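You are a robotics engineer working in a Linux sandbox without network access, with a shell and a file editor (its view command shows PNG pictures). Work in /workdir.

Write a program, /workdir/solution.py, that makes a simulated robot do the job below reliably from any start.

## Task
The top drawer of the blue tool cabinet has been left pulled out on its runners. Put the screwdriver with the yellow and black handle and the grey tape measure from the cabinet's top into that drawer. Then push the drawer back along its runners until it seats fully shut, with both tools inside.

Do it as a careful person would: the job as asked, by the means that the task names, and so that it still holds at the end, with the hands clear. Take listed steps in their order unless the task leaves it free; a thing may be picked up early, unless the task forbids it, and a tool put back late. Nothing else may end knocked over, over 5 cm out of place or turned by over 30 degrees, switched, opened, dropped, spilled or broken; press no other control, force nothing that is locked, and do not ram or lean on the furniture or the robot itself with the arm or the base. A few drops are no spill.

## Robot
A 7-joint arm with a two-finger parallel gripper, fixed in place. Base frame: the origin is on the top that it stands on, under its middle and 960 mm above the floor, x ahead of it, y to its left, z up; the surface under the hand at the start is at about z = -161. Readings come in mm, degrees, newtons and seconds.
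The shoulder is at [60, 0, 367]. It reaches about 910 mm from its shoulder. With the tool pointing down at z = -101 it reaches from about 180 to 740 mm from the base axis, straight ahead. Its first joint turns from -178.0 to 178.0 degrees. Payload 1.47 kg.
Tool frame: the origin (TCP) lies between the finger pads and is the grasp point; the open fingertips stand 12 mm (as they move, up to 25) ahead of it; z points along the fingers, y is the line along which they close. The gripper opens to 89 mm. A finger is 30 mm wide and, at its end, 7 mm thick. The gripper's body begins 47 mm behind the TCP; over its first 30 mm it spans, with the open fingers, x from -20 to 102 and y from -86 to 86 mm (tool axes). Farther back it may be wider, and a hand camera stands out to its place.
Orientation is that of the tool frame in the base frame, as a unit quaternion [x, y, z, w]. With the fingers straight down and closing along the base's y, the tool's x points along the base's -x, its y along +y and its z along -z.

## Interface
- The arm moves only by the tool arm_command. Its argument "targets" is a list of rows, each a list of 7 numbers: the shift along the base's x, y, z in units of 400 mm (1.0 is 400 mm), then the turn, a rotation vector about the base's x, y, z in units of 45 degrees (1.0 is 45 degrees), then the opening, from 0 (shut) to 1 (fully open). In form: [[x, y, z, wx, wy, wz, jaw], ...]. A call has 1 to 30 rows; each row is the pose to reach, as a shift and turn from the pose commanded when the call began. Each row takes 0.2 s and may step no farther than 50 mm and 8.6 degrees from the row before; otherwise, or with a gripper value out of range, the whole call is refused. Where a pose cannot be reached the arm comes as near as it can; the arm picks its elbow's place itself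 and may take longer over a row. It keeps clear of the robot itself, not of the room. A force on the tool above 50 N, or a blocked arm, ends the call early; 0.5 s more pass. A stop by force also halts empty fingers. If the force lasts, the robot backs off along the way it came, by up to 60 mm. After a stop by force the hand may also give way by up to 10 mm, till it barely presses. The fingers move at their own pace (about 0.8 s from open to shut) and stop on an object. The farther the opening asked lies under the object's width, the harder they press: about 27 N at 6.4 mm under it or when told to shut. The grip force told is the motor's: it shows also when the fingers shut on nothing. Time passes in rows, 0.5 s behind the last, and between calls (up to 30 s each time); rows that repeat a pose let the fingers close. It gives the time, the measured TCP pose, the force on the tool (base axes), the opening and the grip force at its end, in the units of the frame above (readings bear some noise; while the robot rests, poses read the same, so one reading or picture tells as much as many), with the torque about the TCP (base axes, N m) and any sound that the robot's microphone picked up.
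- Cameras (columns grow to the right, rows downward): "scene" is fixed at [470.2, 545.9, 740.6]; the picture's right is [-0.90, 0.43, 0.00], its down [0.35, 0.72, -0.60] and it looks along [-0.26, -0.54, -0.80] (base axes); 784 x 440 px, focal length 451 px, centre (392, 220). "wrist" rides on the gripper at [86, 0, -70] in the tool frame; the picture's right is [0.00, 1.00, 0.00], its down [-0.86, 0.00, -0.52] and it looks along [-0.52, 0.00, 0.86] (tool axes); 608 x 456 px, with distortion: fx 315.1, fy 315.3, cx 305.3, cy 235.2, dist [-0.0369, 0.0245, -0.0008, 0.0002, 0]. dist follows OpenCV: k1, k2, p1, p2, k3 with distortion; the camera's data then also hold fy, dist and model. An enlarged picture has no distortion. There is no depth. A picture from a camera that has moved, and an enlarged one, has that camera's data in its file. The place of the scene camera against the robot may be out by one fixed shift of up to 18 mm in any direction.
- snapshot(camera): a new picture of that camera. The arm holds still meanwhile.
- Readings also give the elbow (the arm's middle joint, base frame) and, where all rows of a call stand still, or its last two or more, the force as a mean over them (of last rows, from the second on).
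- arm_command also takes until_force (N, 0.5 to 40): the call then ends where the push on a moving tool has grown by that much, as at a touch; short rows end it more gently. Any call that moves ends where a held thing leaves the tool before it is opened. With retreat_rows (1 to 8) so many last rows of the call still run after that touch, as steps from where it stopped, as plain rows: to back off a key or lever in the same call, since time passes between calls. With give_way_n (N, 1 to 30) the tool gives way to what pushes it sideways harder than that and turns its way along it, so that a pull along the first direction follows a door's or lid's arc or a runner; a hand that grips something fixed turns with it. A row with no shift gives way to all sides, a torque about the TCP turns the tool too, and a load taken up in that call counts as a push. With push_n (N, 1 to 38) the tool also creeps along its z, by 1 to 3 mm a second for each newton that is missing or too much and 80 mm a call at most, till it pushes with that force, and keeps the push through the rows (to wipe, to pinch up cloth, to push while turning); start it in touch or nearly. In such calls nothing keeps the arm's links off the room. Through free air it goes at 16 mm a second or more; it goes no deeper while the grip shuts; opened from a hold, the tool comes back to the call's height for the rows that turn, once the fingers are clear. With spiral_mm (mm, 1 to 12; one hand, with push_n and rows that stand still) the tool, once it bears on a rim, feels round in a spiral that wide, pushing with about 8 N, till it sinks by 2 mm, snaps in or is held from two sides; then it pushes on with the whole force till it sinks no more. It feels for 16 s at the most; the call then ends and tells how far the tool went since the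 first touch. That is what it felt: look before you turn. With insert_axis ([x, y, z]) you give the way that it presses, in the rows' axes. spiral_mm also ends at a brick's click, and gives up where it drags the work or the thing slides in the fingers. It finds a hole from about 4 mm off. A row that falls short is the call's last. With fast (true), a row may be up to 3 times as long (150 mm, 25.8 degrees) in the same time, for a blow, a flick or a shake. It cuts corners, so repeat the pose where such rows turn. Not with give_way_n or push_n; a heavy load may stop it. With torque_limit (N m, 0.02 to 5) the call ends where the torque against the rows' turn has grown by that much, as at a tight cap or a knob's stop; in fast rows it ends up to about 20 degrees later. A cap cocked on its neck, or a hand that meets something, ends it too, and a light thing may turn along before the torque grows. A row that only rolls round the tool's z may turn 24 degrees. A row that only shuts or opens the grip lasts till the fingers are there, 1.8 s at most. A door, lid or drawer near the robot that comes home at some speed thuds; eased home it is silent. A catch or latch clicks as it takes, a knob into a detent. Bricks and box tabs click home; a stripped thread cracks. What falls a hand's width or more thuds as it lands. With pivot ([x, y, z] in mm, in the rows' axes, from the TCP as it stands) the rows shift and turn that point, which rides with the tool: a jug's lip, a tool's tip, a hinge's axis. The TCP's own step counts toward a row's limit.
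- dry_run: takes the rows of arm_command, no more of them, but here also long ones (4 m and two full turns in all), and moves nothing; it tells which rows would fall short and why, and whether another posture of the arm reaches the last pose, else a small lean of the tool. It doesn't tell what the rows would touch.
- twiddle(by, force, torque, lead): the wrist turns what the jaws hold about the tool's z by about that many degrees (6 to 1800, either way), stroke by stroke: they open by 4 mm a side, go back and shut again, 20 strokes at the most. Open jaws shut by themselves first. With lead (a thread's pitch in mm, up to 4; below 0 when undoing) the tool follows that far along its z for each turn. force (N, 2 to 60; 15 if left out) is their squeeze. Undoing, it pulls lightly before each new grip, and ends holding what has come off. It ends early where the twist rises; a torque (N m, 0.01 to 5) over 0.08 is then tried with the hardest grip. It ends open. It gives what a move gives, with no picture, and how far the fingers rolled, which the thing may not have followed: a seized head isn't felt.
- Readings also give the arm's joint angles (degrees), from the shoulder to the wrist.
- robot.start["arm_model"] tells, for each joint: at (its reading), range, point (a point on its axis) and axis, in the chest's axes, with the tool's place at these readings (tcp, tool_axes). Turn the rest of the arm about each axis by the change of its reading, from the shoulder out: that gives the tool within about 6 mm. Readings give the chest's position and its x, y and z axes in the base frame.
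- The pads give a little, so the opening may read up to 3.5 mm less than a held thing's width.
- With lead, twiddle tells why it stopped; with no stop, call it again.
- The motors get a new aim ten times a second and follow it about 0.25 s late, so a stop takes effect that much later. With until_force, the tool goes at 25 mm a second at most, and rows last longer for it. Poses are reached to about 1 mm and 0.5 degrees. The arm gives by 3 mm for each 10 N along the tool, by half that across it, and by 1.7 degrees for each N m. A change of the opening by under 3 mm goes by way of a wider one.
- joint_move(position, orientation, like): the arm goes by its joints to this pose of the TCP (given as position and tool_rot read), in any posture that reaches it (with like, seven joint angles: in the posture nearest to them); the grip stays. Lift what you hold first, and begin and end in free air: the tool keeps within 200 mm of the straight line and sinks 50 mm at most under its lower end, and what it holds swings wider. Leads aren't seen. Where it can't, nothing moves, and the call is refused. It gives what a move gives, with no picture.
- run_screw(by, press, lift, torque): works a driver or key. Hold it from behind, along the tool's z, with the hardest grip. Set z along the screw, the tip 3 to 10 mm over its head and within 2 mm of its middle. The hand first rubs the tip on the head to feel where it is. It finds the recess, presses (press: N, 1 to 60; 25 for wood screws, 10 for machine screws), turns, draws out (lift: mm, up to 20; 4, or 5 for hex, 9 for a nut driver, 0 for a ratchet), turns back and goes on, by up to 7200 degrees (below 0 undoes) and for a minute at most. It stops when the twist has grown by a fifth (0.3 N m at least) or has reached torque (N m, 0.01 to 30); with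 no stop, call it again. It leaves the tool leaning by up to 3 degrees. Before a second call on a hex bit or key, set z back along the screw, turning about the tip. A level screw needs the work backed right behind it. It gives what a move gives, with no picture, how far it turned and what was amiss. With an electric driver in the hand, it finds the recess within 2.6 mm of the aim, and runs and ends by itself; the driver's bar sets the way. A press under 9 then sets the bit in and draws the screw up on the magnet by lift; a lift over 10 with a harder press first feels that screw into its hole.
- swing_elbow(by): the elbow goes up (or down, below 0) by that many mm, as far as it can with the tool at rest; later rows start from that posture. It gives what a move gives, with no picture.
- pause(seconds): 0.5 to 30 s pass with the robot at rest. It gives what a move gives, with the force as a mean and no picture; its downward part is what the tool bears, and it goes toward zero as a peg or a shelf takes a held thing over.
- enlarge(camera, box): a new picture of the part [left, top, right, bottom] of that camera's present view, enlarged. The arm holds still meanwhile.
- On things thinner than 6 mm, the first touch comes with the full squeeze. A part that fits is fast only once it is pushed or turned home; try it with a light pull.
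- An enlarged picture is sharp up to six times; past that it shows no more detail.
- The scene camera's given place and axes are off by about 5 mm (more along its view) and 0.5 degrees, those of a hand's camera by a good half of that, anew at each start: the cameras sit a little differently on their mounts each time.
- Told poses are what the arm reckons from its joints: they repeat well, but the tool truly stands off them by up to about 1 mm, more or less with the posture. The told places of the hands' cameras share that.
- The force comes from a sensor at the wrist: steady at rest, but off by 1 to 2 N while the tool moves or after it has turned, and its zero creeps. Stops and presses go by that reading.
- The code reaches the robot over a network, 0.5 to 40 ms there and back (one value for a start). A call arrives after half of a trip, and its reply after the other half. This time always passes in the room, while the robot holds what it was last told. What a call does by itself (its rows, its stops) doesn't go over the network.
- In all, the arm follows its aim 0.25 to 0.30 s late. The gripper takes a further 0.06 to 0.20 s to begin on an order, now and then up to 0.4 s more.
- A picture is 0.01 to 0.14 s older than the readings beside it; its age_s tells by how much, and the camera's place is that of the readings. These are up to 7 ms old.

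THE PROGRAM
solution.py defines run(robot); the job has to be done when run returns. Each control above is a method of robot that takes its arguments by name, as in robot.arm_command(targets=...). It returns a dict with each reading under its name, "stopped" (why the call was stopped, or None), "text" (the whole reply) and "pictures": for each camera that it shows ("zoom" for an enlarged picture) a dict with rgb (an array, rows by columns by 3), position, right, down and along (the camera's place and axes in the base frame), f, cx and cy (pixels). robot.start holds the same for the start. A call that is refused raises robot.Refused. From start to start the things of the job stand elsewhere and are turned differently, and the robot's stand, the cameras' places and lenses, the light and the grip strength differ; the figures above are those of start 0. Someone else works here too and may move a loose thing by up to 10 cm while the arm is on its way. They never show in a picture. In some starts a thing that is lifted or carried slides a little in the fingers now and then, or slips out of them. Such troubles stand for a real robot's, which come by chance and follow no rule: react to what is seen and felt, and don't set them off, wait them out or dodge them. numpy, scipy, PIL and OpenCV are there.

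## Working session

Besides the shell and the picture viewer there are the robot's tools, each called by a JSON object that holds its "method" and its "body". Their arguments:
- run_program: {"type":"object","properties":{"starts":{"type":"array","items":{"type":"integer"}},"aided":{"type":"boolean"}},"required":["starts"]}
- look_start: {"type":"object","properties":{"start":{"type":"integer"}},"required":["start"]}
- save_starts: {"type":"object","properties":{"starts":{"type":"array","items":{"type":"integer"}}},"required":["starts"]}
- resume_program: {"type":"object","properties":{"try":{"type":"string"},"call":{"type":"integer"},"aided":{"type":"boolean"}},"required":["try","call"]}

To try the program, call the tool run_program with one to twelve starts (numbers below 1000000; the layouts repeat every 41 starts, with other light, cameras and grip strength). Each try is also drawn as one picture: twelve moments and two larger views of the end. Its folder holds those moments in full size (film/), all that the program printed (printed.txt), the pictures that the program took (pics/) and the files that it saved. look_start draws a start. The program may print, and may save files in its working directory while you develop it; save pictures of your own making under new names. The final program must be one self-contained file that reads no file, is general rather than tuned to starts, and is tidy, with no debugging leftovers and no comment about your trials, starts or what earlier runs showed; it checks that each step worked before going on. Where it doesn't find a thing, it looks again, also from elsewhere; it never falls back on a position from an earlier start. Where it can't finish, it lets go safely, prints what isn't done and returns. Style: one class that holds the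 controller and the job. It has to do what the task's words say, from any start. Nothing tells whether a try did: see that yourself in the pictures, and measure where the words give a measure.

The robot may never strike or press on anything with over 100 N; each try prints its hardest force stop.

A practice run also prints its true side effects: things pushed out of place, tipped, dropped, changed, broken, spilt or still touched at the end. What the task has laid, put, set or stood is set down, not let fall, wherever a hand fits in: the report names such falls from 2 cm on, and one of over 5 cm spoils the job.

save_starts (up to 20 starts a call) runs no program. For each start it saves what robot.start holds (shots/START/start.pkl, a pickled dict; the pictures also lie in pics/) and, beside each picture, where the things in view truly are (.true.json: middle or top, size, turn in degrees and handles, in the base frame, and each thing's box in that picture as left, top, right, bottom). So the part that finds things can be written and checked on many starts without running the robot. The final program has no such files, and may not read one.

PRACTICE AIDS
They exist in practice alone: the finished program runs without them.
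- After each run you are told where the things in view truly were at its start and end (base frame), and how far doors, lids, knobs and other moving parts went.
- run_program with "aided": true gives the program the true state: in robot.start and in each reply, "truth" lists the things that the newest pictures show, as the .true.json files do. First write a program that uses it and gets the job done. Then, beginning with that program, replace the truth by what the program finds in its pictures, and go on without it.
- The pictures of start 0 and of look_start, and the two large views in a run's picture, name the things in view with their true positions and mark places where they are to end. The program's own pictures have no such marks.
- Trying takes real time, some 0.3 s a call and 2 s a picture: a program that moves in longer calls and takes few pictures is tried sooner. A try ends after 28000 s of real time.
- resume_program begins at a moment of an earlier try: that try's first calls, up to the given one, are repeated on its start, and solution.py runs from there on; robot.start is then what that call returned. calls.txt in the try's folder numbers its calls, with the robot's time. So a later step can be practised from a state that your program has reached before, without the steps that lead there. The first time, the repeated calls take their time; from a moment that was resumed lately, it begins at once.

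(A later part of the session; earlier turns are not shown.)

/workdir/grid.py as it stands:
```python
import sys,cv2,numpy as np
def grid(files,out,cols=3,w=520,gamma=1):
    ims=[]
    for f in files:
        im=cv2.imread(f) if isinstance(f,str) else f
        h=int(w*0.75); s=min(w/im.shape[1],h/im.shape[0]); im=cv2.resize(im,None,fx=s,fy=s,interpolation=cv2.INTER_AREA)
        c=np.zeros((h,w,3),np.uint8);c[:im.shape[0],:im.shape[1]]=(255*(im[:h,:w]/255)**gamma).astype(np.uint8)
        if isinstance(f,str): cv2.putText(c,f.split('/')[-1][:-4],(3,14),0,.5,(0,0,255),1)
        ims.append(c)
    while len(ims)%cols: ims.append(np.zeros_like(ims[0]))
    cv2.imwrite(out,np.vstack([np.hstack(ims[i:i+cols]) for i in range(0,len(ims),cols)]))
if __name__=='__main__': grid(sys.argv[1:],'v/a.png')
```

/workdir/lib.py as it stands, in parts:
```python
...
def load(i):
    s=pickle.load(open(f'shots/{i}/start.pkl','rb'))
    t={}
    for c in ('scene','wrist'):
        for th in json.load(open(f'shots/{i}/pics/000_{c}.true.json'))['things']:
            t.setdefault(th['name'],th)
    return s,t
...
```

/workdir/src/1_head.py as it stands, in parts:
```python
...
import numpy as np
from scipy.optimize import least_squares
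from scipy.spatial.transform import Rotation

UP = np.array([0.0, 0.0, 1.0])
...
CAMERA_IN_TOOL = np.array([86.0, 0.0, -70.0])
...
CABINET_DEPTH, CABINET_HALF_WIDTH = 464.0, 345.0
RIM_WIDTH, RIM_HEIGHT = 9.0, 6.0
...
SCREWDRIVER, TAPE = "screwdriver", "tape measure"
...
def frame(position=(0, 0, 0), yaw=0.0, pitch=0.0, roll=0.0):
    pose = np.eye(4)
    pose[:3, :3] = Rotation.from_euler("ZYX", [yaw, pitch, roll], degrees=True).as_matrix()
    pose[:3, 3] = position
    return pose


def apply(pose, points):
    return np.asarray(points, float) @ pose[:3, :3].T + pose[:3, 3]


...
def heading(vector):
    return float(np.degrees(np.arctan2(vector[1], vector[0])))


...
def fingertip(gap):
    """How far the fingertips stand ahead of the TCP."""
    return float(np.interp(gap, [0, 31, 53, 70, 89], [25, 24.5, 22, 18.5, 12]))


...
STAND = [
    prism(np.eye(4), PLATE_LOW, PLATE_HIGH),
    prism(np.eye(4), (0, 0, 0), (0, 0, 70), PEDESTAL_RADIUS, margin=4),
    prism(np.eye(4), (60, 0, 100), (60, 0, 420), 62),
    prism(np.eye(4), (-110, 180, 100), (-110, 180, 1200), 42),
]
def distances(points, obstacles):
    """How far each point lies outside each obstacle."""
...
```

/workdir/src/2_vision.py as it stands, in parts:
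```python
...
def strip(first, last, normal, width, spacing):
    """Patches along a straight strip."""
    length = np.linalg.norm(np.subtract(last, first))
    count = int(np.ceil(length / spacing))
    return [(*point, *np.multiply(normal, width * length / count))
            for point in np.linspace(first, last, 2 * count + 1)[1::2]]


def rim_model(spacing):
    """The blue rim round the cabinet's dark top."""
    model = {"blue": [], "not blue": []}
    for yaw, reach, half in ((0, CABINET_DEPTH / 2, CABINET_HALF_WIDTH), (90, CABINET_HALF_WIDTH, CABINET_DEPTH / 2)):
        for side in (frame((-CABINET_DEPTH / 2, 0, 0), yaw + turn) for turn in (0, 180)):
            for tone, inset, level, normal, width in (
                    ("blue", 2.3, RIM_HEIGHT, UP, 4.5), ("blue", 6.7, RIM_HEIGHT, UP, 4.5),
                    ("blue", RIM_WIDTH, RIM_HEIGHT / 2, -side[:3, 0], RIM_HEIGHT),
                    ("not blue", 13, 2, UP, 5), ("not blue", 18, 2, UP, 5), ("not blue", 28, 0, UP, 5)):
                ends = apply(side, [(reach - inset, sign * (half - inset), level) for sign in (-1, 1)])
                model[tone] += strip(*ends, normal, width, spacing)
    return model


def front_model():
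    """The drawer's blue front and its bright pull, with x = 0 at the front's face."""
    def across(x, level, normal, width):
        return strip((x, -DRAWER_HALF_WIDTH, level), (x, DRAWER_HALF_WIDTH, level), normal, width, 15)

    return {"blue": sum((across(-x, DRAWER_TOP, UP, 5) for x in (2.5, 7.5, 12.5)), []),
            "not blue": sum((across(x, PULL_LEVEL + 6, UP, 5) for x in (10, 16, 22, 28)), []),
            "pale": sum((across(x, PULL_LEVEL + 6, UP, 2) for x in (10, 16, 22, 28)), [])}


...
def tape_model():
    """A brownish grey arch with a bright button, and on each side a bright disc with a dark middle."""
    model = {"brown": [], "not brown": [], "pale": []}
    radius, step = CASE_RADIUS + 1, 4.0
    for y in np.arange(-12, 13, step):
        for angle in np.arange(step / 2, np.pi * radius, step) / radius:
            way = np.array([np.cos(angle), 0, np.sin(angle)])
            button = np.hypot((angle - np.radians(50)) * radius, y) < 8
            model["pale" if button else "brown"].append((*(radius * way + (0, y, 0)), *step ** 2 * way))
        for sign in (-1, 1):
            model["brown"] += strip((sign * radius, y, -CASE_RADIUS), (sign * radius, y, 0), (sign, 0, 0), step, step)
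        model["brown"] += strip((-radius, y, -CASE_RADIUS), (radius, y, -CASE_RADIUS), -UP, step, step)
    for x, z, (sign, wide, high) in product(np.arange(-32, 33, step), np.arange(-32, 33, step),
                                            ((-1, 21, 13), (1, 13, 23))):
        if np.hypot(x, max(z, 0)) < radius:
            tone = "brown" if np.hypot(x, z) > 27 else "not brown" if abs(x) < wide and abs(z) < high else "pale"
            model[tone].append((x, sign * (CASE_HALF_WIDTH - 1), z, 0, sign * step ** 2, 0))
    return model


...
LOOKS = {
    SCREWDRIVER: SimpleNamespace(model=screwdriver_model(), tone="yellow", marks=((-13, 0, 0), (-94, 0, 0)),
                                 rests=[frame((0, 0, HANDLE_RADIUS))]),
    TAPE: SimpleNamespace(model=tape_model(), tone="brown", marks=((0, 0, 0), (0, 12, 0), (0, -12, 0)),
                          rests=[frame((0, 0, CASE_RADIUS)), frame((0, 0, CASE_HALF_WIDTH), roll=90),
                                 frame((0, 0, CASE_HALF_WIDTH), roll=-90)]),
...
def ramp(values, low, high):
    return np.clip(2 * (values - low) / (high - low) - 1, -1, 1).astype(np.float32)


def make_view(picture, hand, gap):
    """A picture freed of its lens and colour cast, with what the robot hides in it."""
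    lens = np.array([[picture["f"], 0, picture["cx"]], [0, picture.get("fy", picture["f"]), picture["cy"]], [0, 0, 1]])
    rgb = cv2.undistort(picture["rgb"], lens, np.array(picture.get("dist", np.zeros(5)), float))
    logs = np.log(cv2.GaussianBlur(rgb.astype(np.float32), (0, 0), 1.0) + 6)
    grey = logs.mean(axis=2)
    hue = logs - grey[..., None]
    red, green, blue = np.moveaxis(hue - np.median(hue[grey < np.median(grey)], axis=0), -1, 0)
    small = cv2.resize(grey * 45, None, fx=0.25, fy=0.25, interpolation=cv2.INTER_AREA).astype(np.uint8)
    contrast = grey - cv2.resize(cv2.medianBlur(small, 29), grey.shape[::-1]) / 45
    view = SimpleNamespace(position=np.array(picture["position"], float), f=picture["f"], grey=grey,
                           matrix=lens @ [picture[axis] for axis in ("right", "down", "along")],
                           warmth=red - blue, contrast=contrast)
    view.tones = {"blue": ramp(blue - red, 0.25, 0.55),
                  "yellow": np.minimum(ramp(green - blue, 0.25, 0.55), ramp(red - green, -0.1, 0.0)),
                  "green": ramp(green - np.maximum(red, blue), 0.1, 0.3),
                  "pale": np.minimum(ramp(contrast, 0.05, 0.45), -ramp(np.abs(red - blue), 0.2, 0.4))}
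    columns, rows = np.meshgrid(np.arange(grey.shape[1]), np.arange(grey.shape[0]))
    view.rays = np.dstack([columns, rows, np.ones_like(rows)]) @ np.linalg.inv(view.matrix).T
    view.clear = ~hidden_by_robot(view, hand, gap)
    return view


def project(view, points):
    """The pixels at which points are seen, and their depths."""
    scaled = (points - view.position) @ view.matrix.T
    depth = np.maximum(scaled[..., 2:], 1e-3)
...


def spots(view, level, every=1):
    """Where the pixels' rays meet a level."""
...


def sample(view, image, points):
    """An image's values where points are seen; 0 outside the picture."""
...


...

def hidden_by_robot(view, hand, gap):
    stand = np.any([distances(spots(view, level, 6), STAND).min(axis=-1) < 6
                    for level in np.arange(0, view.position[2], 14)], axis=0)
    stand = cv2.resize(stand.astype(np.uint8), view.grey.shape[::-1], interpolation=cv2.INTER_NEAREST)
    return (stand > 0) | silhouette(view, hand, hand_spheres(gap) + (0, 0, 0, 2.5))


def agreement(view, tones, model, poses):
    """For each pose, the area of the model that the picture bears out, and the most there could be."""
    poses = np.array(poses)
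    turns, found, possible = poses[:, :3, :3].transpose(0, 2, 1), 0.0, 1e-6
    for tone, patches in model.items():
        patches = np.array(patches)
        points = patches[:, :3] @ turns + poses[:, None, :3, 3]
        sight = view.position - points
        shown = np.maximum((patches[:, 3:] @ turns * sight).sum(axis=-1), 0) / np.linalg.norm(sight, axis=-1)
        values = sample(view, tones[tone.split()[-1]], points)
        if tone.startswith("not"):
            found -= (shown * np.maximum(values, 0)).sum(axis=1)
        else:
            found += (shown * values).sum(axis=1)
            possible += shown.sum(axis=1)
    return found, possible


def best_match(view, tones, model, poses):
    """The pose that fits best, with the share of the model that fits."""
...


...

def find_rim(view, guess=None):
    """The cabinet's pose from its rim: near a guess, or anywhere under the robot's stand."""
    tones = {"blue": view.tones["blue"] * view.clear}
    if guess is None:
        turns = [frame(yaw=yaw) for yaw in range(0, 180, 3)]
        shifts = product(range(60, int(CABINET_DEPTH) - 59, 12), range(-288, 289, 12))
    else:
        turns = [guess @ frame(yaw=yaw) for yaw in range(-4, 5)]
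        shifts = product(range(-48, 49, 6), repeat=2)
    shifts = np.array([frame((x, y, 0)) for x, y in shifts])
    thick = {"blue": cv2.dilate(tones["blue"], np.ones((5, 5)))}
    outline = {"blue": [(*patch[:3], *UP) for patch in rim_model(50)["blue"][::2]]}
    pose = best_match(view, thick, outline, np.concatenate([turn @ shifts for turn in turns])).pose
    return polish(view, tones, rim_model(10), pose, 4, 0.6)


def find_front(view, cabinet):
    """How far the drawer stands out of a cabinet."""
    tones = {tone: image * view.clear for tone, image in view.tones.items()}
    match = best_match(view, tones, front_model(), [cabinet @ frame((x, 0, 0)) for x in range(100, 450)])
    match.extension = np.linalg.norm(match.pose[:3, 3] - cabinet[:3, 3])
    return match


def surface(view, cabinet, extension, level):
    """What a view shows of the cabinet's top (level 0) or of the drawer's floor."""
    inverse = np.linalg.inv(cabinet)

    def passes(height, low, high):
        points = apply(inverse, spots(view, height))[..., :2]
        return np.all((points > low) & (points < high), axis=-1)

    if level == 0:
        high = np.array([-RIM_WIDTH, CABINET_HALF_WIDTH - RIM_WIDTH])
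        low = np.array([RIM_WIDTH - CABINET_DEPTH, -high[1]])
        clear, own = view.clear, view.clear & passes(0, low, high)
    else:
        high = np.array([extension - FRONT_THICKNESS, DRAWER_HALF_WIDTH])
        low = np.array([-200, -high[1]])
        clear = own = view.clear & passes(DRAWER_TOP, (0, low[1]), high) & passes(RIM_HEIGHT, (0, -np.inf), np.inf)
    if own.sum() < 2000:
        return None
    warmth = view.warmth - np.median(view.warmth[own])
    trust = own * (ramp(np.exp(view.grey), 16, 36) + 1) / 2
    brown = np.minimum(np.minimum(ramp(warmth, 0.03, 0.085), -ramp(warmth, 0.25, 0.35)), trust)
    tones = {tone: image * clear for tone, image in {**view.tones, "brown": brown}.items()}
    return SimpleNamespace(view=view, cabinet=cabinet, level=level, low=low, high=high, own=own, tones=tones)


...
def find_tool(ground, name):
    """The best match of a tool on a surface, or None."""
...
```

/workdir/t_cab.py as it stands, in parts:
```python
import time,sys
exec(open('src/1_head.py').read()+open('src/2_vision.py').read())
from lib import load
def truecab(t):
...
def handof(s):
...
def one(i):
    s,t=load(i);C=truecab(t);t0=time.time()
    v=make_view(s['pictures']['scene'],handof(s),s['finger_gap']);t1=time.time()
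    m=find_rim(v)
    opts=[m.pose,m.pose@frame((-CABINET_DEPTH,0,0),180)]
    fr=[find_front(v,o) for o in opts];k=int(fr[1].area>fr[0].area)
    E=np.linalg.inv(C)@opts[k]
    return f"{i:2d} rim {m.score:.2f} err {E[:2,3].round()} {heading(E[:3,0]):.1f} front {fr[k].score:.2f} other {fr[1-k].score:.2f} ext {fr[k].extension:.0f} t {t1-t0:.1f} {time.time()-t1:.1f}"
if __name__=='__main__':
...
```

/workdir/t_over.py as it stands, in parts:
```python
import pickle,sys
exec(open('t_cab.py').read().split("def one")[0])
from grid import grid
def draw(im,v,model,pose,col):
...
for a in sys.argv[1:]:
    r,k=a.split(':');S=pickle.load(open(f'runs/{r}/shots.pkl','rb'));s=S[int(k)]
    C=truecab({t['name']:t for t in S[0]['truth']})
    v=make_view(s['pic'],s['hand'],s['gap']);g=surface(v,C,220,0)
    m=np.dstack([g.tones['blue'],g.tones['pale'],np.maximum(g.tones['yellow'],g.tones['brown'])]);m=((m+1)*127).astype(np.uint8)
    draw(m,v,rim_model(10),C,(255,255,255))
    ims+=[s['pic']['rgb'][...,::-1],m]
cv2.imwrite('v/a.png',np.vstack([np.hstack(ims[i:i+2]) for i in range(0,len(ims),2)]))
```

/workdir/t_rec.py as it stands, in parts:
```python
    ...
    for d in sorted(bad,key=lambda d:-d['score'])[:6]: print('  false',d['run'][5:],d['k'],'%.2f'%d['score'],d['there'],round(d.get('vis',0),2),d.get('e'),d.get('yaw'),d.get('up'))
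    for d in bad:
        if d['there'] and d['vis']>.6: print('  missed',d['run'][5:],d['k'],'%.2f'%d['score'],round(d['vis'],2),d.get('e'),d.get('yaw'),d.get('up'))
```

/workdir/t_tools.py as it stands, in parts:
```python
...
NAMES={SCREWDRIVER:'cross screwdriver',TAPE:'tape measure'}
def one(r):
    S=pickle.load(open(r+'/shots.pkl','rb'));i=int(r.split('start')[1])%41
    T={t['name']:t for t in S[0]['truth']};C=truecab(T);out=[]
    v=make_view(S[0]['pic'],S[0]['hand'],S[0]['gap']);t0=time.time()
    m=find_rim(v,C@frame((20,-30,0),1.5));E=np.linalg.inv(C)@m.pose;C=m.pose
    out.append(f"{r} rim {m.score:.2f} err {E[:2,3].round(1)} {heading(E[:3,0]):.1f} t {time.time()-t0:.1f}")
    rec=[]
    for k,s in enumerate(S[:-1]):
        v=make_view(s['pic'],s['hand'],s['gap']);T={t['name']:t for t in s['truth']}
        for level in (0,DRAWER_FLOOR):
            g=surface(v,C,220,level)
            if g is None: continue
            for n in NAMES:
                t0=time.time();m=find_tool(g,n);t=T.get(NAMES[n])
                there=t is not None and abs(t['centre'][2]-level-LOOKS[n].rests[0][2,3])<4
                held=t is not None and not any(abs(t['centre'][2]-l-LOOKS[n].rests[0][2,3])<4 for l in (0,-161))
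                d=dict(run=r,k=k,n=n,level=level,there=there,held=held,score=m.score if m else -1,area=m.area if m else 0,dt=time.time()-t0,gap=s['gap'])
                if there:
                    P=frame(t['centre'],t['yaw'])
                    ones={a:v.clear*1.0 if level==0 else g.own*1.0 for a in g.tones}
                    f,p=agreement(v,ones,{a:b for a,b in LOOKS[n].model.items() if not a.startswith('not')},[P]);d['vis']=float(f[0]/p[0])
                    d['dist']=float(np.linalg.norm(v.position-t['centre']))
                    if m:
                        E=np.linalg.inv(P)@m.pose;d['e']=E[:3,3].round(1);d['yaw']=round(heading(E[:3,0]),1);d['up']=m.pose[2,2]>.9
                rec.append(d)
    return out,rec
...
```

View /workdir/v/a.png

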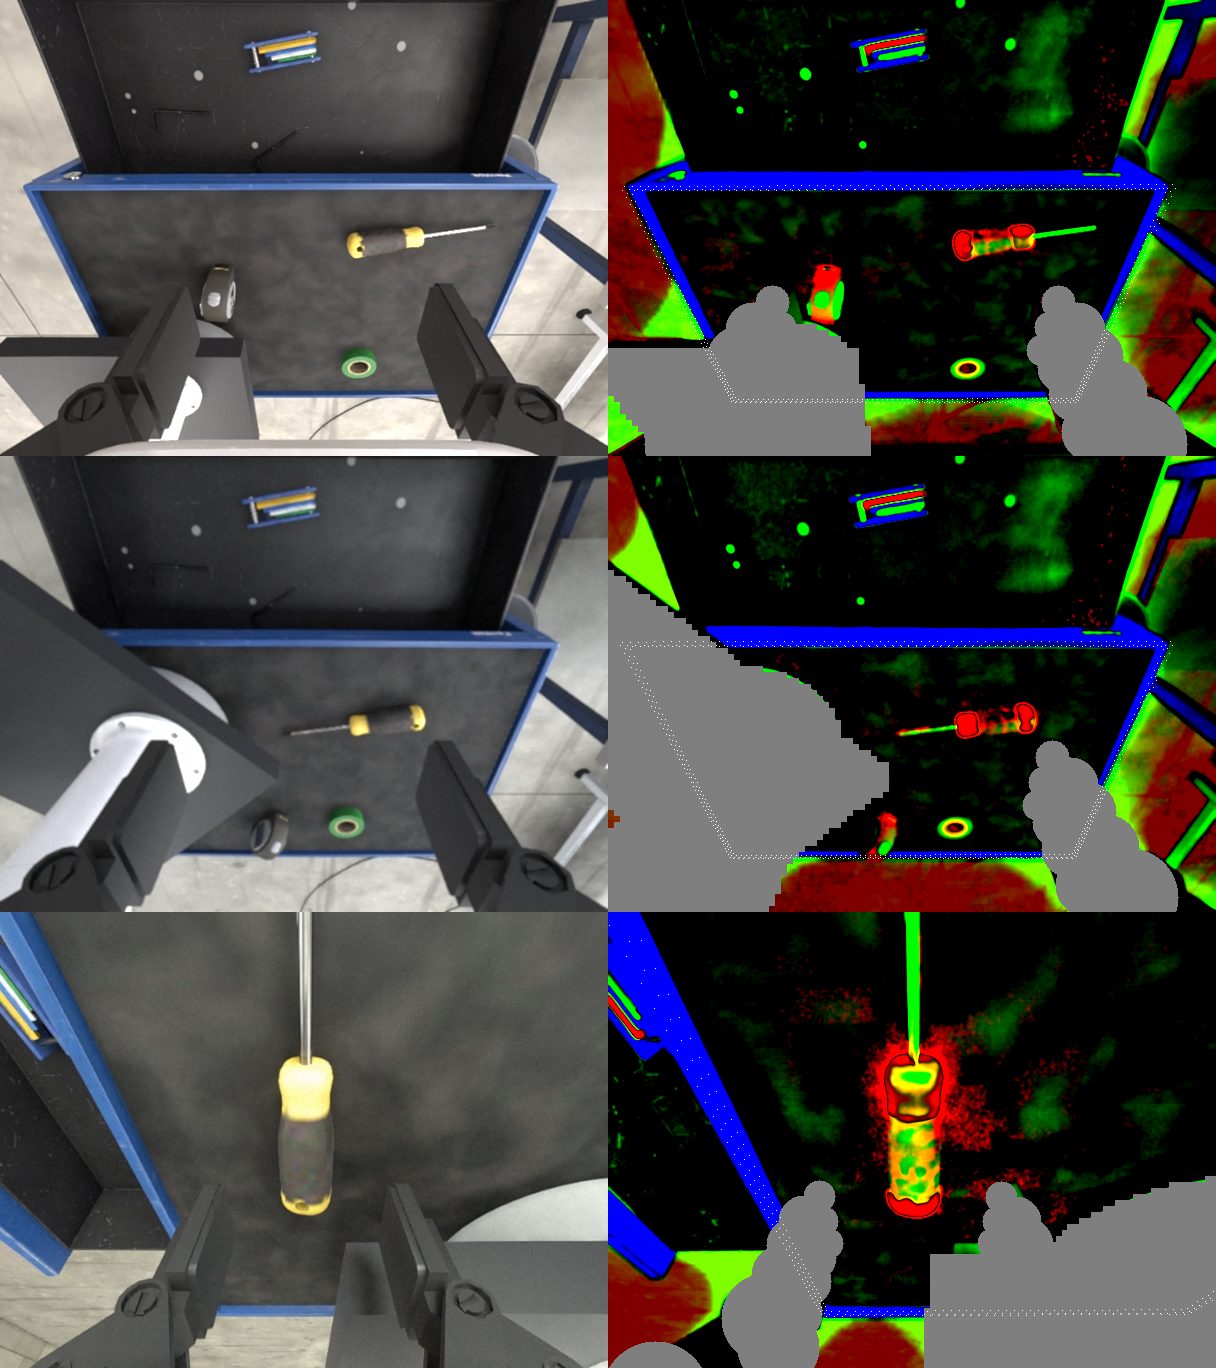

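```bash
cd /workdir; python - <<'E'
s=open('src/2_vision.py').read()
a=s.index('def rim_model(');b=s.index('def front_model(')
s=s[:a]+'''def rim_sides():
    """The inner edges of the top's rim: a frame in the middle of each, x outward, and its half length."""
    halves = (CABINET_DEPTH / 2 - RIM_WIDTH, CABINET_HALF_WIDTH - RIM_WIDTH)
    return [(frame((-CABINET_DEPTH / 2, 0, 0), 90 * k) @ frame((halves[k % 2], 0, 0)), halves[1 - k % 2])
            for k in range(4)]


'''+s[b:]
a=s.index('def find_rim(');b=s.index('def find_front(')
s=s[:a]+'''def find_rim(view):
    """The cabinet's rough pose, but for half a turn: where its rim best surrounds the robot's stand."""
    model = {"blue": [patch for side, half in rim_sides() for patch in
                      strip(*apply(side, [(RIM_WIDTH / 2, y, RIM_HEIGHT) for y in (-half, half)]), UP, RIM_WIDTH, 35)]}
    shifts = np.array([frame((x, y, 0)) for x, y in product(range(60, 405, 12), range(-288, 289, 12))])
    poses = np.concatenate([frame(yaw=yaw) @ shifts for yaw in range(0, 180, 3)])
    thick = cv2.dilate(view.tones["blue"], np.ones((5, 5))) * view.clear
    return best_match(view, {"blue": thick}, model, poses).pose


def fit_rim(view, cabinet):
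    """The cabinet's pose fitted to the edge between its top and its rim, or None if too little shows."""
    blue = view.tones["blue"] * view.clear
    for span in (60, 20, 10):
        offsets, rows = np.arange(-span, span, 0.5), []
        for side, half in rim_sides():
            camera = apply(np.linalg.inv(cabinet @ side), view.position)
            level = RIM_HEIGHT if camera[0] > 0 else 0.0
            for y in np.arange(15 - half, half - 15, 8):
                profile = sample(view, blue, apply(cabinet @ side, [(x, y, level) for x in offsets]))
                rise = np.convolve(profile, [1] * 8 + [-1] * 8, "same") / 16
                if rise.max() > 0.55:
                    offset, normal, point = offsets[rise.argmax()], side[:3, 0], apply(side, (0, y, 0))
                    rows.append((*normal[:2], np.radians(np.cross(point, normal)[2]), camera[0] / camera[2], offset))
        rows = np.array(rows).reshape(-1, 5)
        # The unknowns: shift, turn and, held near zero, an error in the camera's height.
        fit = least_squares(lambda change: np.append(rows[:, :4] @ change - rows[:, 4], change[3] / 3),
                            np.zeros(4), loss="soft_l1")
        cabinet = cabinet @ frame((*fit.x[:2], 0), fit.x[2])
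    support = np.abs(rows[np.abs(fit.fun[:-1]) < 4, :2]).sum(axis=0)
    return cabinet if support.min() >= 10 and support.sum() >= 40 else None


'''+s[b:]
s=s.replace('''"yellow": np.minimum(ramp(green - blue, 0.25, 0.55), ramp(red - green, -0.1, 0.0)),''','''"yellow": np.min([ramp(green - blue, 0.1, 0.3), ramp(red - green, -0.25, -0.1),
                                    ramp(contrast, -0.3, 0.1)], axis=0),''')
a=s.index('def hidden_by_robot(');b=s.index('def agreement(')
s=s[:a]+'''def hidden_by_robot(view, hand, gap):
    """The pixels that the stand and the hand cover."""
    stand = np.any([distances(spots(view, level, 4), STAND).min(axis=-1) < 4
                    for level in np.arange(0, view.position[2], 14)], axis=0)
    mask = cv2.resize(stand.astype(np.uint8), view.grey.shape[::-1], interpolation=cv2.INTER_NEAREST)
    if np.linalg.norm(view.position - apply(hand, CAMERA_IN_TOOL)) < 40:
        tip = fingertip(gap)
        for side in (-1, 1):
            pad = list(product((-16, 16), (side * (gap / 2 - 1), side * (gap / 2 + 9)), (tip + 1, tip - 35)))
            links = list(product((-20, 20), (side * (gap / 2 + 8), side * (gap / 2 + 32)), (tip - 50, -75)))
            for part in (pad, pad[1::2] + links):
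                outline = cv2.convexHull(project(view, apply(hand, part))[0].astype(np.int32))
                cv2.fillConvexPoly(mask, outline, 1)
    return mask > 0


'''+s[b:]
s=s.replace('''    brown = np.minimum(np.minimum(ramp(warmth, 0.03, 0.085), -ramp(warmth, 0.25, 0.35)), trust)
    tones = {tone: image * clear for tone, image in {**view.tones, "brown": brown}.items()}
''','''    trust *= cv2.GaussianBlur(np.maximum(view.tones["yellow"], 0) * own, (0, 0), 9) < 0.03
    brown = np.minimum(np.minimum(ramp(warmth, 0.03, 0.085), -ramp(warmth, 0.25, 0.35)), trust)
    silver = np.minimum(np.maximum(view.tones["pale"], -0.3), -brown)
    tones = {tone: image * clear for tone, image in {**view.tones, "brown": brown, "silver": silver}.items()}
''')
s=s.replace('''model = {"brown": [], "not brown": [], "pale": []}''','''model = {"brown": [], "not brown": [], "silver": []}''').replace('model["pale" if button','model["silver" if button').replace('abs(z) < high else "pale"','abs(z) < high else "silver"')
s=s.replace("marks=((0, 0, 0), (0, 12, 0), (0, -12, 0))","marks=[(x, y, 0) for x, y in product((-14, 0, 14), (-8, 8))]")
open('src/2_vision.py','w').write(s)

s=open('t_cab.py').read()
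s=s.replace('''    m=find_rim(v)
    opts=[m.pose,m.pose@frame((-CABINET_DEPTH,0,0),180)]
    fr=[find_front(v,o) for o in opts];k=int(fr[1].area>fr[0].area)''','''    p=find_rim(v);q=fit_rim(v,p);p=p if q is None else q
    opts=[p,p@frame((-CABINET_DEPTH,0,0),180)]
    w=make_view(s['pictures']['wrist'],handof(s),s['finger_gap'])
    fr=[find_front(v,o) for o in opts];fw=[find_front(w,o) for o in opts];k=int(fr[1].area+fw[1].area>fr[0].area+fw[0].area)''')
s=s.replace("rim {m.score:.2f}","rim {q is not None}").replace("ext {fr[k].extension:.0f} t {t1-t0:.1f} {time.time()-t1:.1f}","ext {fr[k].extension:.0f} wrist {fw[k].score:.2f} {fw[1-k].score:.2f} {fw[k].extension:.0f}")
open('t_cab.py','w').write(s)
s=open('t_tools.py').read()
s=s.replace("m=find_rim(v,C@frame((20,-30,0),1.5));E=np.linalg.inv(C)@m.pose;C=m.pose","p=fit_rim(v,C@frame((25,-40,0),2));E=np.linalg.inv(C)@p;C=p").replace("rim {m.score:.2f} ","")
s=s.replace("                d=dict(run","                if t is not None and np.linalg.norm(np.array(t['centre'])-s['hand'][:3,3])<(70 if n==SCREWDRIVER else 30) and s['gap']<75: held=True\n                d=dict(run")
s=s.replace("    for k,s in enumerate(S[:-1]):\n","    for k,s in enumerate(S[:-1]):\n        if any(np.linalg.norm(np.array(t['centre'])-s['hand'][:3,3])<(62 if t['name'][0]=='c' else 30) for t in s['truth'] if t['name'] in NAMES.values()): continue\n")
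open('t_tools.py','w').write(s)
s=open('t_over.py').read().replace("    draw(m,v,rim_model(10),C,(255,255,255))\n","""    for n in LOOKS:
        f=find_tool(g,n)
        if f: draw(m,v,LOOKS[n].model,f.pose,(255,255,255));print(a,n,round(f.score,2))
""").replace("r,k=a.split(':')","r,k,*lv=a.split(':')").replace("surface(v,C,220,0)","surface(v,C,220,-161 if lv else 0)")
open('t_over.py','w').write(s)
E
export OMP_NUM_THREADS=1; python t_cab.py | awk '{printf "%s%s", $0, (NR%2?" | ":"\n")}'; python t_tools.py; python t_rec.py
```

```text
 0 rim True err [-10.   4.] -0.4 front 0.25 other -0.56 ext 225 wrist 0.51 0.00 236 |  1 rim True err [ -5. -26.] 0.6 front 0.55 other 0.00 ext 210 wrist 0.27 0.00 220
 2 rim True err [-12.  -3.] -0.6 front 0.49 other -0.54 ext 221 wrist 0.65 0.00 224 |  3 rim False err [10.  8.] -0.0 front 0.37 other 0.00 ext 223 wrist 0.58 0.00 207
 4 rim True err [-19. -12.] 0.2 front 0.49 other -0.50 ext 224 wrist 0.49 0.00 241 |  5 rim True err [-3. 14.] 0.2 front 0.54 other -0.65 ext 224 wrist 0.50 0.00 216
 6 rim True err [-3. -4.] 0.8 front 0.19 other -0.17 ext 222 wrist 0.46 0.00 220 |  7 rim True err [  4. -13.] 0.4 front 0.13 other -0.21 ext 218 wrist 0.41 0.00 216
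 8 rim False err [-10. -20.] 0.0 front 0.31 other 0.10 ext 216 wrist 0.58 0.00 226 |  9 rim True err [-8. 13.] 0.4 front 0.35 other -0.92 ext 224 wrist 0.60 0.00 222
10 rim True err [-3.  9.] 0.6 front 0.43 other 0.00 ext 222 wrist 0.30 0.00 216 | 11 rim False err [-12. -32.] -0.0 front 0.29 other 0.00 ext 220 wrist 0.33 0.00 223
12 rim True err [-22.  -2.] -0.2 front 0.66 other -0.14 ext 220 wrist 0.20 0.00 239 | 13 rim True err [8. 6.] 0.3 front 0.51 other 0.00 ext 217 wrist 0.52 0.00 213
14 rim True err [-6.  2.] -1.1 front 0.28 other -0.65 ext 220 wrist 0.05 0.00 205 | 15 rim True err [-16.  -7.] -0.0 front 0.20 other -0.17 ext 226 wrist 0.44 0.00 234
16 rim True err [  6. -10.] -0.2 front 0.45 other -0.37 ext 222 wrist 0.19 0.00 210 | 17 rim True err [-6.  4.] 0.1 front 0.61 other -0.86 ext 223 wrist 0.59 0.00 219
18 rim True err [-13.  12.] -0.0 front 0.43 other -0.73 ext 223 wrist 0.41 0.00 226 | 19 rim False err [12.  6.] -0.0 front 0.35 other 0.00 ext 213 wrist 0.42 0.00 207
20 rim True err [14.  7.] -0.1 front 0.39 other 0.00 ext 223 wrist 0.17 0.00 200 | 21 rim True err [-8. -4.] 0.8 front 0.61 other -0.34 ext 220 wrist 0.49 0.00 221
22 rim True err [  2. -11.] 0.2 front 0.75 other 0.00 ext 229 wrist 0.52 0.00 216 | 23 rim True err [-25.  -5.] 0.1 front 0.75 other -0.53 ext 229 wrist 0.48 0.00 243
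24 rim False err [22. -4.] 0.0 front 0.33 other -0.27 ext 206 wrist 0.17 0.00 196 | 25 rim True err [ 5. 16.] 0.5 front 0.37 other 0.00 ext 224 wrist 0.24 0.00 213
26 rim True err [-26.   5.] 0.5 front 0.88 other -0.99 ext 225 wrist 0.27 0.00 247 | 27 rim True err [-7.  4.] 0.2 front 0.23 other -0.41 ext 223 wrist 0.62 0.00 225
28 rim True err [-8. 15.] 0.0 front 0.39 other -0.73 ext 224 wrist 0.31 0.00 219 | 29 rim True err [-11.  -3.] -0.1 front 0.68 other -0.78 ext 222 wrist 0.16 0.00 225
30 rim True err [-12.  17.] -0.4 front 0.52 other -0.53 ext 223 wrist 0.33 0.00 231 | 31 rim True err [1. 5.] -0.2 front 0.45 other -0.04 ext 222 wrist 0.35 0.00 218
32 rim True err [ -1. -13.] 0.0 front 0.19 other -0.13 ext 221 wrist 0.36 0.00 219 | 33 rim True err [-4.  8.] -0.2 front 0.52 other -0.36 ext 221 wrist 0.21 0.00 218
34 rim True err [ 2. -1.] 0.4 front 0.35 other -0.80 ext 221 wrist 0.35 0.00 214 | 35 rim True err [-3. 17.] 0.2 front 0.53 other -0.34 ext 220 wrist 0.51 0.00 224
36 rim True err [-9. 14.] 0.1 front 0.67 other -0.61 ext 223 wrist 0.40 0.00 224 | 37 rim False err [22.  8.] 0.0 front -0.22 other 0.00 ext 211 wrist 0.60 0.00 194
38 rim True err [-4. -8.] -0.2 front 0.47 other -0.16 ext 219 wrist 0.61 0.00 219 | 39 rim False err [-2. -8.] 0.0 front 0.21 other -0.19 ext 221 wrist 0.00 0.00 175
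== screwdriver 0 208 time 0.04
 good 72 scores(vis>.8) [0.22 0.27 0.5  0.65 0.95] err mean [ 0.9 -0.8  0.5] sd [2.5 2.6 0.1] max [6.4 5.7 0.5] yaw max [0.8 2.6 3.9]
  false 008_start1 1 0.43 True 0.44 [-24.8  72.9   0.5] 46.0 True
  false 007_start1 1 0.42 True 0.48 [-20.   68.    0.5] 41.0 True
  false 007_start22 3 0.40 True 0.87 [ -3.5 -33.6   0.5] -21.0 True
  false 007_start25 3 0.40 True 0.87 [ 0.9 25.8  0.5] 12.6 True
  false 008_start28 4 0.26 True 0.85 [-20.4   0.6   0.5] -179.6 True
  false 008_start24 2 0.12 True 0.8 [-157.4   88.6    0.5] 111.3 True
  missed 007_start22 3 0.40 0.87 [ -3.5 -33.6   0.5] -21.0 True
  missed 007_start25 3 0.40 0.87 [ 0.9 25.8  0.5] 12.6 True
  missed 007_start37 2 0.06 0.76 [-93.1  -0.6   0.5] -0.5 True
  missed 007_start37 3 -0.08 0.7 [-85.7  27.2   0.5] -24.5 True
  missed 008_start20 2 0.08 0.81 [-92.1   8.8   0.5] 1.3 True
  missed 008_start20 3 0.00 0.8 [-198.9   32.8    0.5] -177.8 True
  missed 008_start24 2 0.12 0.8 [-157.4   88.6    0.5] 111.3 True
  missed 008_start24 3 -0.27 0.77 [-212.9   53.3    0.5] 142.5 True
  missed 008_start28 4 0.26 0.85 [-20.4   0.6   0.5] -179.6 True
== screwdriver -161 160 time 0.06
 good 38 scores(vis>.8) [0.35 0.41 0.61 0.68 0.83] err mean [ 0.9 -0.8  0.5] sd [2.4 2.  0. ] max [5.4 6.3 0.5] yaw max [0.6 1.6 2.4]
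  false 008_start12 11 0.48 True 0.39 [-18.6 -58.7   0.5] -38.0 True
  false 007_start25 11 0.34 True 1.0 [-9.3 -7.3  0.5] -90.9 True
  false 007_start22 13 0.34 True 1.0 [-28.4  68.5   0.5] 47.4 True
  false 006_start19 10 0.09 True 0.0 [84.4  4.6  0.5] 138.7 True
  false 008_start12 10 0.08 True 0.87 [ 65.6 -58.3   0.5] -34.9 True
  false 006_start19 0 0.08 False 0 None None None
  missed 007_start22 13 0.34 1.0 [-28.4  68.5   0.5] 47.4 True
  missed 007_start25 11 0.34 1.0 [-9.3 -7.3  0.5] -90.9 True
  missed 007_start37 10 -0.19 1.0 [-139.5   43.1    0.5] 22.3 True
  missed 008_start12 10 0.08 0.87 [ 65.6 -58.3   0.5] -34.9 True
== tape measure 0 224 time 0.28
 good 40 scores(vis>.8) [0.29 0.37 0.51 0.63 0.89] err mean [ 0.6 -0.1  0. ] sd [3.1 2.3 0. ] max [8.5 5.3 0. ] yaw max [2.  7.6 7.9]
  false 008_start10 8 0.58 True 0.79 [ 16.2 -12.2  -1. ] -20.6 True
  false 008_start40 6 0.57 True 1.0 [12.7 -6.7 -0. ] -6.0 True
  false 008_start16 13 0.57 True 0.79 [ 0.7 -3.6 -1. ] -11.3 True
  false 008_start2 8 0.54 True 0.81 [20.1  5.8 -0. ] 13.9 True
  false 008_start24 8 0.51 True 0.81 [19.1 10.2 -0. ] 22.0 True
  false 008_start40 3 0.49 True 1.0 [ 15.5 -19.6  -0. ] -27.1 True
  missed 006_start19 0 -0.09 1.0 [38.3  4.3 -0. ] -154.4 True
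  missed 006_start19 1 0.33 1.0 [-0.1  3.2 -0. ] 166.4 True
  missed 006_start19 8 0.09 0.79 [-62.5  32.   -0. ] 166.7 True
  missed 007_start1 0 0.04 1.0 [-7.2 11.2 -0. ] 41.8 True
  missed 007_start1 8 0.40 0.7 [31.6 -2.8 -0. ] 177.2 True
  missed 007_start22 7 0.13 1.0 [-2.6 67.1 -5. ] -4.5 False
  missed 007_start22 8 0.07 0.7 [52.5 35.  -0. ] 73.1 True
  missed 007_start22 9 0.30 1.0 [-3.3 -1.4 -0. ] 20.5 True
  missed 007_start22 11 0.07 0.68 [53.4 40.2 -0. ] -105.2 True
  missed 007_start25 0 0.01 0.67 [-21.2   8.6  -0. ] 47.7 True
  missed 007_start25 7 0.32 1.0 [ 14.9 -74.6  -0. ] -82.8 True
  missed 007_start25 8 0.01 0.63 [  67.  -110.1   -5. ] -178.0 False
  missed 007_start28 0 0.27 1.0 [-1.7  9.8 -0. ] 31.0 True
  missed 007_start28 8 0.35 0.8 [  6.1 -14.2  -1. ] -25.9 True
  missed 007_start37 1 -0.17 1.0 [ 105.4 -222.5   -0. ] -104.2 True
  missed 007_start7 0 0.33 0.98 [-1.2  5.5  0. ] -10.1 True
  missed 007_start7 8 0.45 0.82 [67.9  2.7 -0. ] -1.0 True
  missed 008_start0 0 0.00 1.0 [  7.6 -14.2  -0. ] -139.6 True
  missed 008_start0 1 0.41 1.0 [ 2.4  4.4 -0. ] 162.5 True
  missed 008_start0 8 0.06 0.8 [  1.6 -14.4  -0. ] -158.6 True
  missed 008_start1 0 0.01 1.0 [ 184.6 -132.6   -0. ] 24.3 True
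  missed 008_start1 10 0.41 0.69 [25.6 -2.4 -1. ] -5.1 True
  missed 008_start10 0 -0.30 1.0 [52.9 23.  -0. ] -140.0 True
  missed 008_start10 8 0.58 0.79 [ 16.2 -12.2  -1. ] -20.6 True
  missed 008_start12 8 0.02 0.75 [-73.6 -33.4  -3. ] 4.1 True
  missed 008_start13 0 0.10 1.0 [ 1.2 -0.5 -0. ] -26.8 True
  missed 008_start13 10 0.33 0.71 [36.6  4.4 -0. ] 9.7 True
  missed 008_start16 1 0.32 1.0 [-2.7 -2.8 -0. ] 13.5 True
  missed 008_start16 7 0.30 0.98 [-12.1  26.8  -0. ] 50.2 True
  missed 008_start16 13 0.57 0.79 [ 0.7 -3.6 -1. ] -11.3 True
  missed 008_start2 0 0.38 1.0 [ 4.5 -3.4 -0. ] -10.1 True
  missed 008_start2 8 0.54 0.81 [20.1  5.8 -0. ] 13.9 True
  missed 008_start20 0 -0.10 0.91 [-16.9   1.8  -0. ] 53.1 True
  missed 008_start20 8 0.23 0.78 [-81.8  -5.4 -30. ] 9.8 False
  missed 008_start24 0 0.15 0.91 [26.7 29.2 -0. ] 98.1 True
  missed 008_start24 8 0.51 0.81 [19.1 10.2 -0. ] 22.0 True
  missed 008_start28 0 0.27 1.0 [-1.7  9.8 -0. ] 31.0 True
  missed 008_start28 10 0.35 0.8 [  4.4 -12.5  -1. ] -25.9 True
  missed 008_start40 3 0.49 1.0 [ 15.5 -19.6  -0. ] -27.1 True
  missed 008_start40 6 0.57 1.0 [12.7 -6.7 -0. ] -6.0 True
  missed 008_start40 7 0.27 1.0 [17.6 25.7 -0. ] -70.0 True
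  missed 008_start40 8 0.32 1.0 [15.8 28.8 -0. ] -69.7 True
  missed 008_start40 10 0.20 0.79 [-37.   5.  -0.] -56.1 True
  missed 008_start6 1 0.26 0.76 [  4.7 -20.3  -0. ] -31.0 True
  missed 008_start6 2 0.07 0.61 [-25.9  -1.6  -0. ] 153.6 True
  missed 008_start6 8 0.31 0.79 [33.  12.6 -2. ] 26.2 True
== tape measure -161 176 time 0.17
 good 38 scores(vis>.8) [0.27 0.47 0.69 0.78 0.96] err mean [ 0.3 -0.  -0.1] sd [2.4 2.4 0.2] max [5.6 4.8 1. ] yaw max [1.5 4.7 6.3]
  false 008_start0 5 1.00 False 0 None None None
  false 008_start24 5 0.92 False 0 None None None
  false 008_start20 5 0.88 False 0 None None None
  false 007_start37 5 0.80 False 0 None None None
  false 007_start7 5 0.78 False 0 None None None
  false 006_start19 5 0.77 False 0 None None Nonemultiprocessing.pool.RemoteTraceback: 
"""
Traceback (most recent call last):
  File "/workdir/t_tools.py", line 8, in one
    p=fit_rim(v,C@frame((25,-40,0),2));E=np.linalg.inv(C)@p;C=p
                                         ~~~~~~~~~~~~~~~~^~
ValueError: matmul: Input operand 1 does not have enough dimensions (has 0, gufunc core with signature (n?,k),(k,m?)->(n?,m?) requires 1)
"""

The above exception was the direct cause of the following exception:

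Traceback (most recent call last):
  File "/workdir/t_tools.py", line 34, in <module>
    R=Pool().map(one,sorted(glob.glob('runs/00[678]*')))
ValueError: matmul: Input operand 1 does not have enough dimensions (has 0, gufunc core with signature (n?,k),(k,m?)->(n?,m?) requires 1)
```

```bash
cd /workdir; cat > t_rim.py <<'E'
import pickle,glob
src=open('t_cab.py').read().split("def one")[0]
exec(src)
code=open('src/2_vision.py').read();a=code.index('def fit_rim');b=code.index('def find_front')
exec(code[a:b].replace("    return cabinet if support","    return cabinet,support,fit.x,len(rows)\n    return cabinet if support"))
for r in sorted(glob.glob('runs/00[678]*')):
    S=pickle.load(open(r+'/shots.pkl','rb'));C=truecab({t['name']:t for t in S[0]['truth']});o=r[5:]
    for k in (0,1):
        v=make_view(S[k]['pic'],S[k]['hand'],S[k]['gap'])
        p,sup,x,n=fit_rim(v,C@frame((25,-40,0),2));E=np.linalg.inv(C)@p
        o+=f" | {E[:2,3].round(1)} {heading(E[:3,0]):.1f} sup {sup.round()} n {n} dz {x[3]:.1f}"
    print(o)
E
python t_rim.py
```

```text
006_start19 | [-0.2 -3.3] -0.5 sup [89. 44.] n 134 dz 2.6 | [-1.6  3.6] -0.1 sup [79. 38.] n 117 dz 0.7
007_start1 | [-5.   1.3] 0.2 sup [63. 58.] n 121 dz 6.7 | [-0.6  6.5] 0.1 sup [91. 39.] n 130 dz 4.8
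007_start22 | [-5.4 -2.1] 0.7 sup [95. 45.] n 141 dz 4.4 | [ 3.  -4.9] 0.5 sup [115.  55.] n 170 dz 4.9
007_start25 | [1.1 0.9] 0.2 sup [44. 28.] n 72 dz 1.0 | [-2.4  2.1] 0.2 sup [103.  24.] n 128 dz 4.1
007_start28 | [-7.   3.5] -0.1 sup [106.  48.] n 154 dz 3.6 | [2.1 6.7] -0.1 sup [116.  40.] n 156 dz 3.6
007_start37 | [ 0.5 -2.9] -0.0 sup [60.  0.] n 60 dz -0.0 | [-5.6  8.1] 0.1 sup [39. 40.] n 79 dz 0.0
007_start7 | [-2.7  3.1] 0.2 sup [101.  56.] n 157 dz 1.5 | [2.4 3.3] -0.2 sup [73. 60.] n 133 dz 0.1
008_start0 | [-3.1 -2.5] -0.2 sup [96. 47.] n 144 dz -2.5 | [-0.6  2.8] 0.1 sup [90. 38.] n 133 dz -2.5
008_start1 | [-5.1  1.6] 0.1 sup [62. 58.] n 120 dz 6.8 | [1.6 5.5] -0.0 sup [93. 39.] n 132 dz 5.2
008_start10 | [-1.9  3.2] -0.2 sup [80. 29.] n 109 dz 4.4 | [4.  2.2] -0.3 sup [124.  24.] n 148 dz 7.0
008_start12 | [-3.1 -3.8] -0.1 sup [117.  31.] n 148 dz 4.6 | [-1.2 -6.6] -0.1 sup [106.  38.] n 144 dz 5.2
008_start13 | [-1.1 -0.6] 0.1 sup [117.  45.] n 162 dz 3.6 | [-1.8  4.1] 0.1 sup [89. 40.] n 129 dz 3.0
008_start16 | [-1.5 -0.2] 0.2 sup [81. 31.] n 112 dz 6.6 | [ 1.5 -2.1] 0.1 sup [107.  29.] n 136 dz 4.4
008_start2 | [ 0.  -0.1] 0.7 sup [68. 62.] n 131 dz 6.8 | [0.6 2.7] 0.5 sup [80. 38.] n 118 dz 4.7
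008_start20 | [-3.2  8.3] 0.1 sup [51. 28.] n 80 dz 4.0 | [6.6 6.5] -0.1 sup [105.  39.] n 144 dz 6.5
008_start24 | [-3.4 -3.8] 0.1 sup [111.  34.] n 149 dz 2.5 | [-2.3  3.7] 0.1 sup [112.  40.] n 152 dz 3.6
008_start28 | [-7.   3.5] -0.1 sup [106.  48.] n 154 dz 3.6 | [2.1 6.7] -0.1 sup [116.  40.] n 156 dz 3.6
008_start40 | [-1.4  0.3] -0.4 sup [90. 63.] n 153 dz 5.2 | [4.5 3.7] -0.3 sup [81. 39.] n 122 dz 3.5
008_start6 | [-4.6  2.2] -0.3 sup [66. 44.] n 110 dz 6.7 | [1.2 5.1] -0.3 sup [100.  48.] n 149 dz 4.8
```

```bash
cd /workdir; python - <<'E'
s=open('src/2_vision.py').read()
a=s.index("        rows = np.array(rows).reshape(-1, 5)");b=s.index("    return cabinet if support")
s=s[:a]+'''        # The unknowns: shift, turn and, held near zero, an error in the camera's height.
        rows = np.array(rows + [(0, 0, 0, 1, 0)])
        misfit = np.zeros(len(rows))
        for _ in range(15):
            weighted = rows / (1 + (misfit[:, None] / 2) ** 2) ** 0.25
            change = np.linalg.lstsq(weighted[:, :4], weighted[:, 4], rcond=None)[0]
            misfit = rows[:, :4] @ change - rows[:, 4]
        cabinet = cabinet @ frame((*change[:2], 0), change[2])
    support = np.abs(rows[np.abs(misfit) < 4, :2]).sum(axis=0)
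'''+s[b:]
s=s.replace('''    blue = view.tones["blue"] * view.clear
    for span''','''    blue = cv2.erode(view.tones["blue"], np.ones((3, 3))) * view.clear
    for span''')
open('src/2_vision.py','w').write(s)
s=open('src/1_head.py').read().replace("from scipy.optimize import least_squares\n","");open('src/1_head.py','w').write(s)
s=open('t_rim.py').read().replace("fit.x","change");open('t_rim.py','w').write(s)
s=open('t_rec.py').read().replace("    for d in bad:\n        if d['there'] and d['vis']>.6: print(","    for d in [d for d in bad if d['there'] and d['vis']>.7][:10]: print(").replace("[:6]","[:4]");open('t_rec.py','w').write(s)
E
export OMP_NUM_THREADS=1; python t_rim.py | cut -c1-120 | awk 'NR%2==0'; python t_tools.py >/dev/null && python t_rec.py
```

```text
007_start1 | [-3.2  0.7] 0.1 sup [78. 60.] n 139 dz 4.4 | [-0.3  5.3] 0.1 sup [92. 39.] n 132 dz 2.3
007_start25 | [ 1.4 -2.6] 0.2 sup [84. 28.] n 114 dz 3.3 | [-1.8  1.4] 0.1 sup [103.  23.] n 127 dz 1.5
007_start37 | [ 2.3 -1. ] -0.1 sup [60.  0.] n 61 dz -0.0 | [-0.6  6. ] 0.0 sup [66. 40.] n 107 dz 9.0
008_start0 | [-0.8 -2.9] 0.0 sup [67. 49.] n 117 dz -2.7 | [-0.4  1.8] 0.0 sup [91. 39.] n 135 dz -4.9
008_start10 | [1. 4.] -0.2 sup [102.  29.] n 132 dz 0.8 | [4.6 1.5] -0.3 sup [125.  24.] n 150 dz 4.2
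008_start13 | [ 1.2 -0.8] 0.0 sup [116.  42.] n 163 dz 0.6 | [-1.7  3.4] 0.1 sup [89. 42.] n 132 dz 0.7
008_start2 | [ 2.  -0.5] 0.6 sup [107.  62.] n 170 dz 4.5 | [0.6 2.2] 0.5 sup [81. 38.] n 120 dz 2.3
008_start24 | [-1.3 -3.9] -0.1 sup [108.  28.] n 147 dz -0.4 | [-2.  3.] 0.1 sup [113.  40.] n 154 dz 0.6
008_start40 | [ 0.7 -0.2] -0.5 sup [103.  63.] n 170 dz 2.2 | [4.7 1.8] -0.4 sup [82. 57.] n 142 dz 2.1multiprocessing.pool.RemoteTraceback: 
"""
Traceback (most recent call last):
  File "/workdir/t_tools.py", line 8, in one
    p=fit_rim(v,C@frame((25,-40,0),2));E=np.linalg.inv(C)@p;C=p
                                         ~~~~~~~~~~~~~~~~^~
ValueError: matmul: Input operand 1 does not have enough dimensions (has 0, gufunc core with signature (n?,k),(k,m?)->(n?,m?) requires 1)
"""

The above exception was the direct cause of the following exception:

Traceback (most recent call last):
  File "/workdir/t_tools.py", line 34, in <module>
    R=Pool().map(one,sorted(glob.glob('runs/00[678]*')))
ValueError: matmul: Input operand 1 does not have enough dimensions (has 0, gufunc core with signature (n?,k),(k,m?)->(n?,m?) requires 1)
```

```bash
cd /workdir; sed -i 's/for span in (60, 20, 10):/for span in (60, 25, 20):/' src/2_vision.py; export OMP_NUM_THREADS=1; python t_tools.py 2>&1 | grep -E "37|Error" ; python t_rec.py
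```

```text
runs/007_start37 err [-3.  -0.7] -0.1 t 0.1
== screwdriver 0 141 time 0.05
 good 61 scores(vis>.8) [0.4  0.5  0.62 0.75 0.99] err mean [ 0.6 -0.9  0.5] sd [2.6 2.6 0. ] max [10.1  5.5  0.5] yaw max [0.8 2.9 4.3]
  false 008_start28 4 0.52 True 0.85 [-21.4   2.1   0.5] -178.3 True
  false 008_start1 1 0.45 True 0.42 [-22.5  66.8   0.5] 44.7 True
  false 007_start1 1 0.44 True 0.4 [-21.5  65.2   0.5] 42.2 True
  false 007_start7 12 0.23 False 0 None None None
  missed 007_start37 2 0.17 0.76 [-83.1  -0.9   0.5] -0.2 True
  missed 008_start28 4 0.52 0.85 [-21.4   2.1   0.5] -178.3 True
== screwdriver -161 124 time 0.07
 good 36 scores(vis>.8) [0.14 0.42 0.6  0.69 0.81] err mean [ 0.2 -0.9  0.5] sd [2.9 2.  0. ] max [7.4 6.5 0.5] yaw max [0.6 2.2 2.8]
  false 007_start25 11 0.35 True 1.0 [-11.5  -8.4   0.5] -103.7 True
  false 008_start12 11 0.16 True 0.41 [7.8 9.5 0.5] 11.3 True
  false 007_start22 0 0.11 False 0 None None None
  false 007_start28 0 0.11 False 0 None None None
  missed 007_start25 11 0.35 1.0 [-11.5  -8.4   0.5] -103.7 True
  missed 007_start37 11 -0.03 1.0 [ -1.4 -12.6   0.5] -86.8 True
== tape measure 0 151 time 0.26
 good 44 scores(vis>.8) [0.21 0.29 0.51 0.62 0.89] err mean [ 0.8 -0.3  0. ] sd [3.  2.5 0. ] max [9.9 5.6 0. ] yaw max [1.9 5.1 9.4]
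  false 008_start40 4 0.56 True 0.86 [ 5.5 -8.   0. ] -10.6 True
  false 008_start40 2 0.50 True 1.0 [  5.6 -14.8   0. ] -24.4 True
  false 007_start25 7 0.39 True 1.0 [  7.7 -84.2  -0. ] -95.3 True
  false 007_start28 0 0.28 True 1.0 [ 3.3  2.6 -0. ] 11.3 True
  missed 006_start19 0 0.19 1.0 [ -2.4 -10.9  -0. ] -159.4 True
  missed 007_start22 7 0.23 1.0 [-13.1  73.3  -9. ] -95.2 False
  missed 007_start22 9 0.19 1.0 [-15.1  63.2  -9. ] -94.5 False
  missed 007_start22 10 0.22 1.0 [-14.9  73.4  -9. ] 88.9 False
  missed 007_start25 0 0.04 0.71 [-14.9  15.9   0. ] 47.2 True
  missed 007_start25 7 0.39 1.0 [  7.7 -84.2  -0. ] -95.3 True
  missed 007_start28 0 0.28 1.0 [ 3.3  2.6 -0. ] 11.3 True
  missed 007_start37 1 -0.24 1.0 [-20.6  71.6  -9. ] -76.2 False
  missed 008_start0 0 0.05 1.0 [  2.3 -16.3  -0. ] -146.3 True
  missed 008_start10 0 -0.16 1.0 [19.9 -4.  -0. ] 38.1 True
== tape measure -161 131 time 0.19
 good 38 scores(vis>.8) [0.39 0.47 0.69 0.78 0.96] err mean [ 0.3  0.1 -0.1] sd [2.4 2.5 0.2] max [5.3 5.3 1. ] yaw max [1.3 4.5 7.8]
  false 008_start6 2 0.29 False 0 None None None
  false 008_start16 1 0.26 False 0 None None None
  false 006_start19 6 0.21 False 0 None None None
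  false 008_start16 11 0.07 False 0 None None None
```

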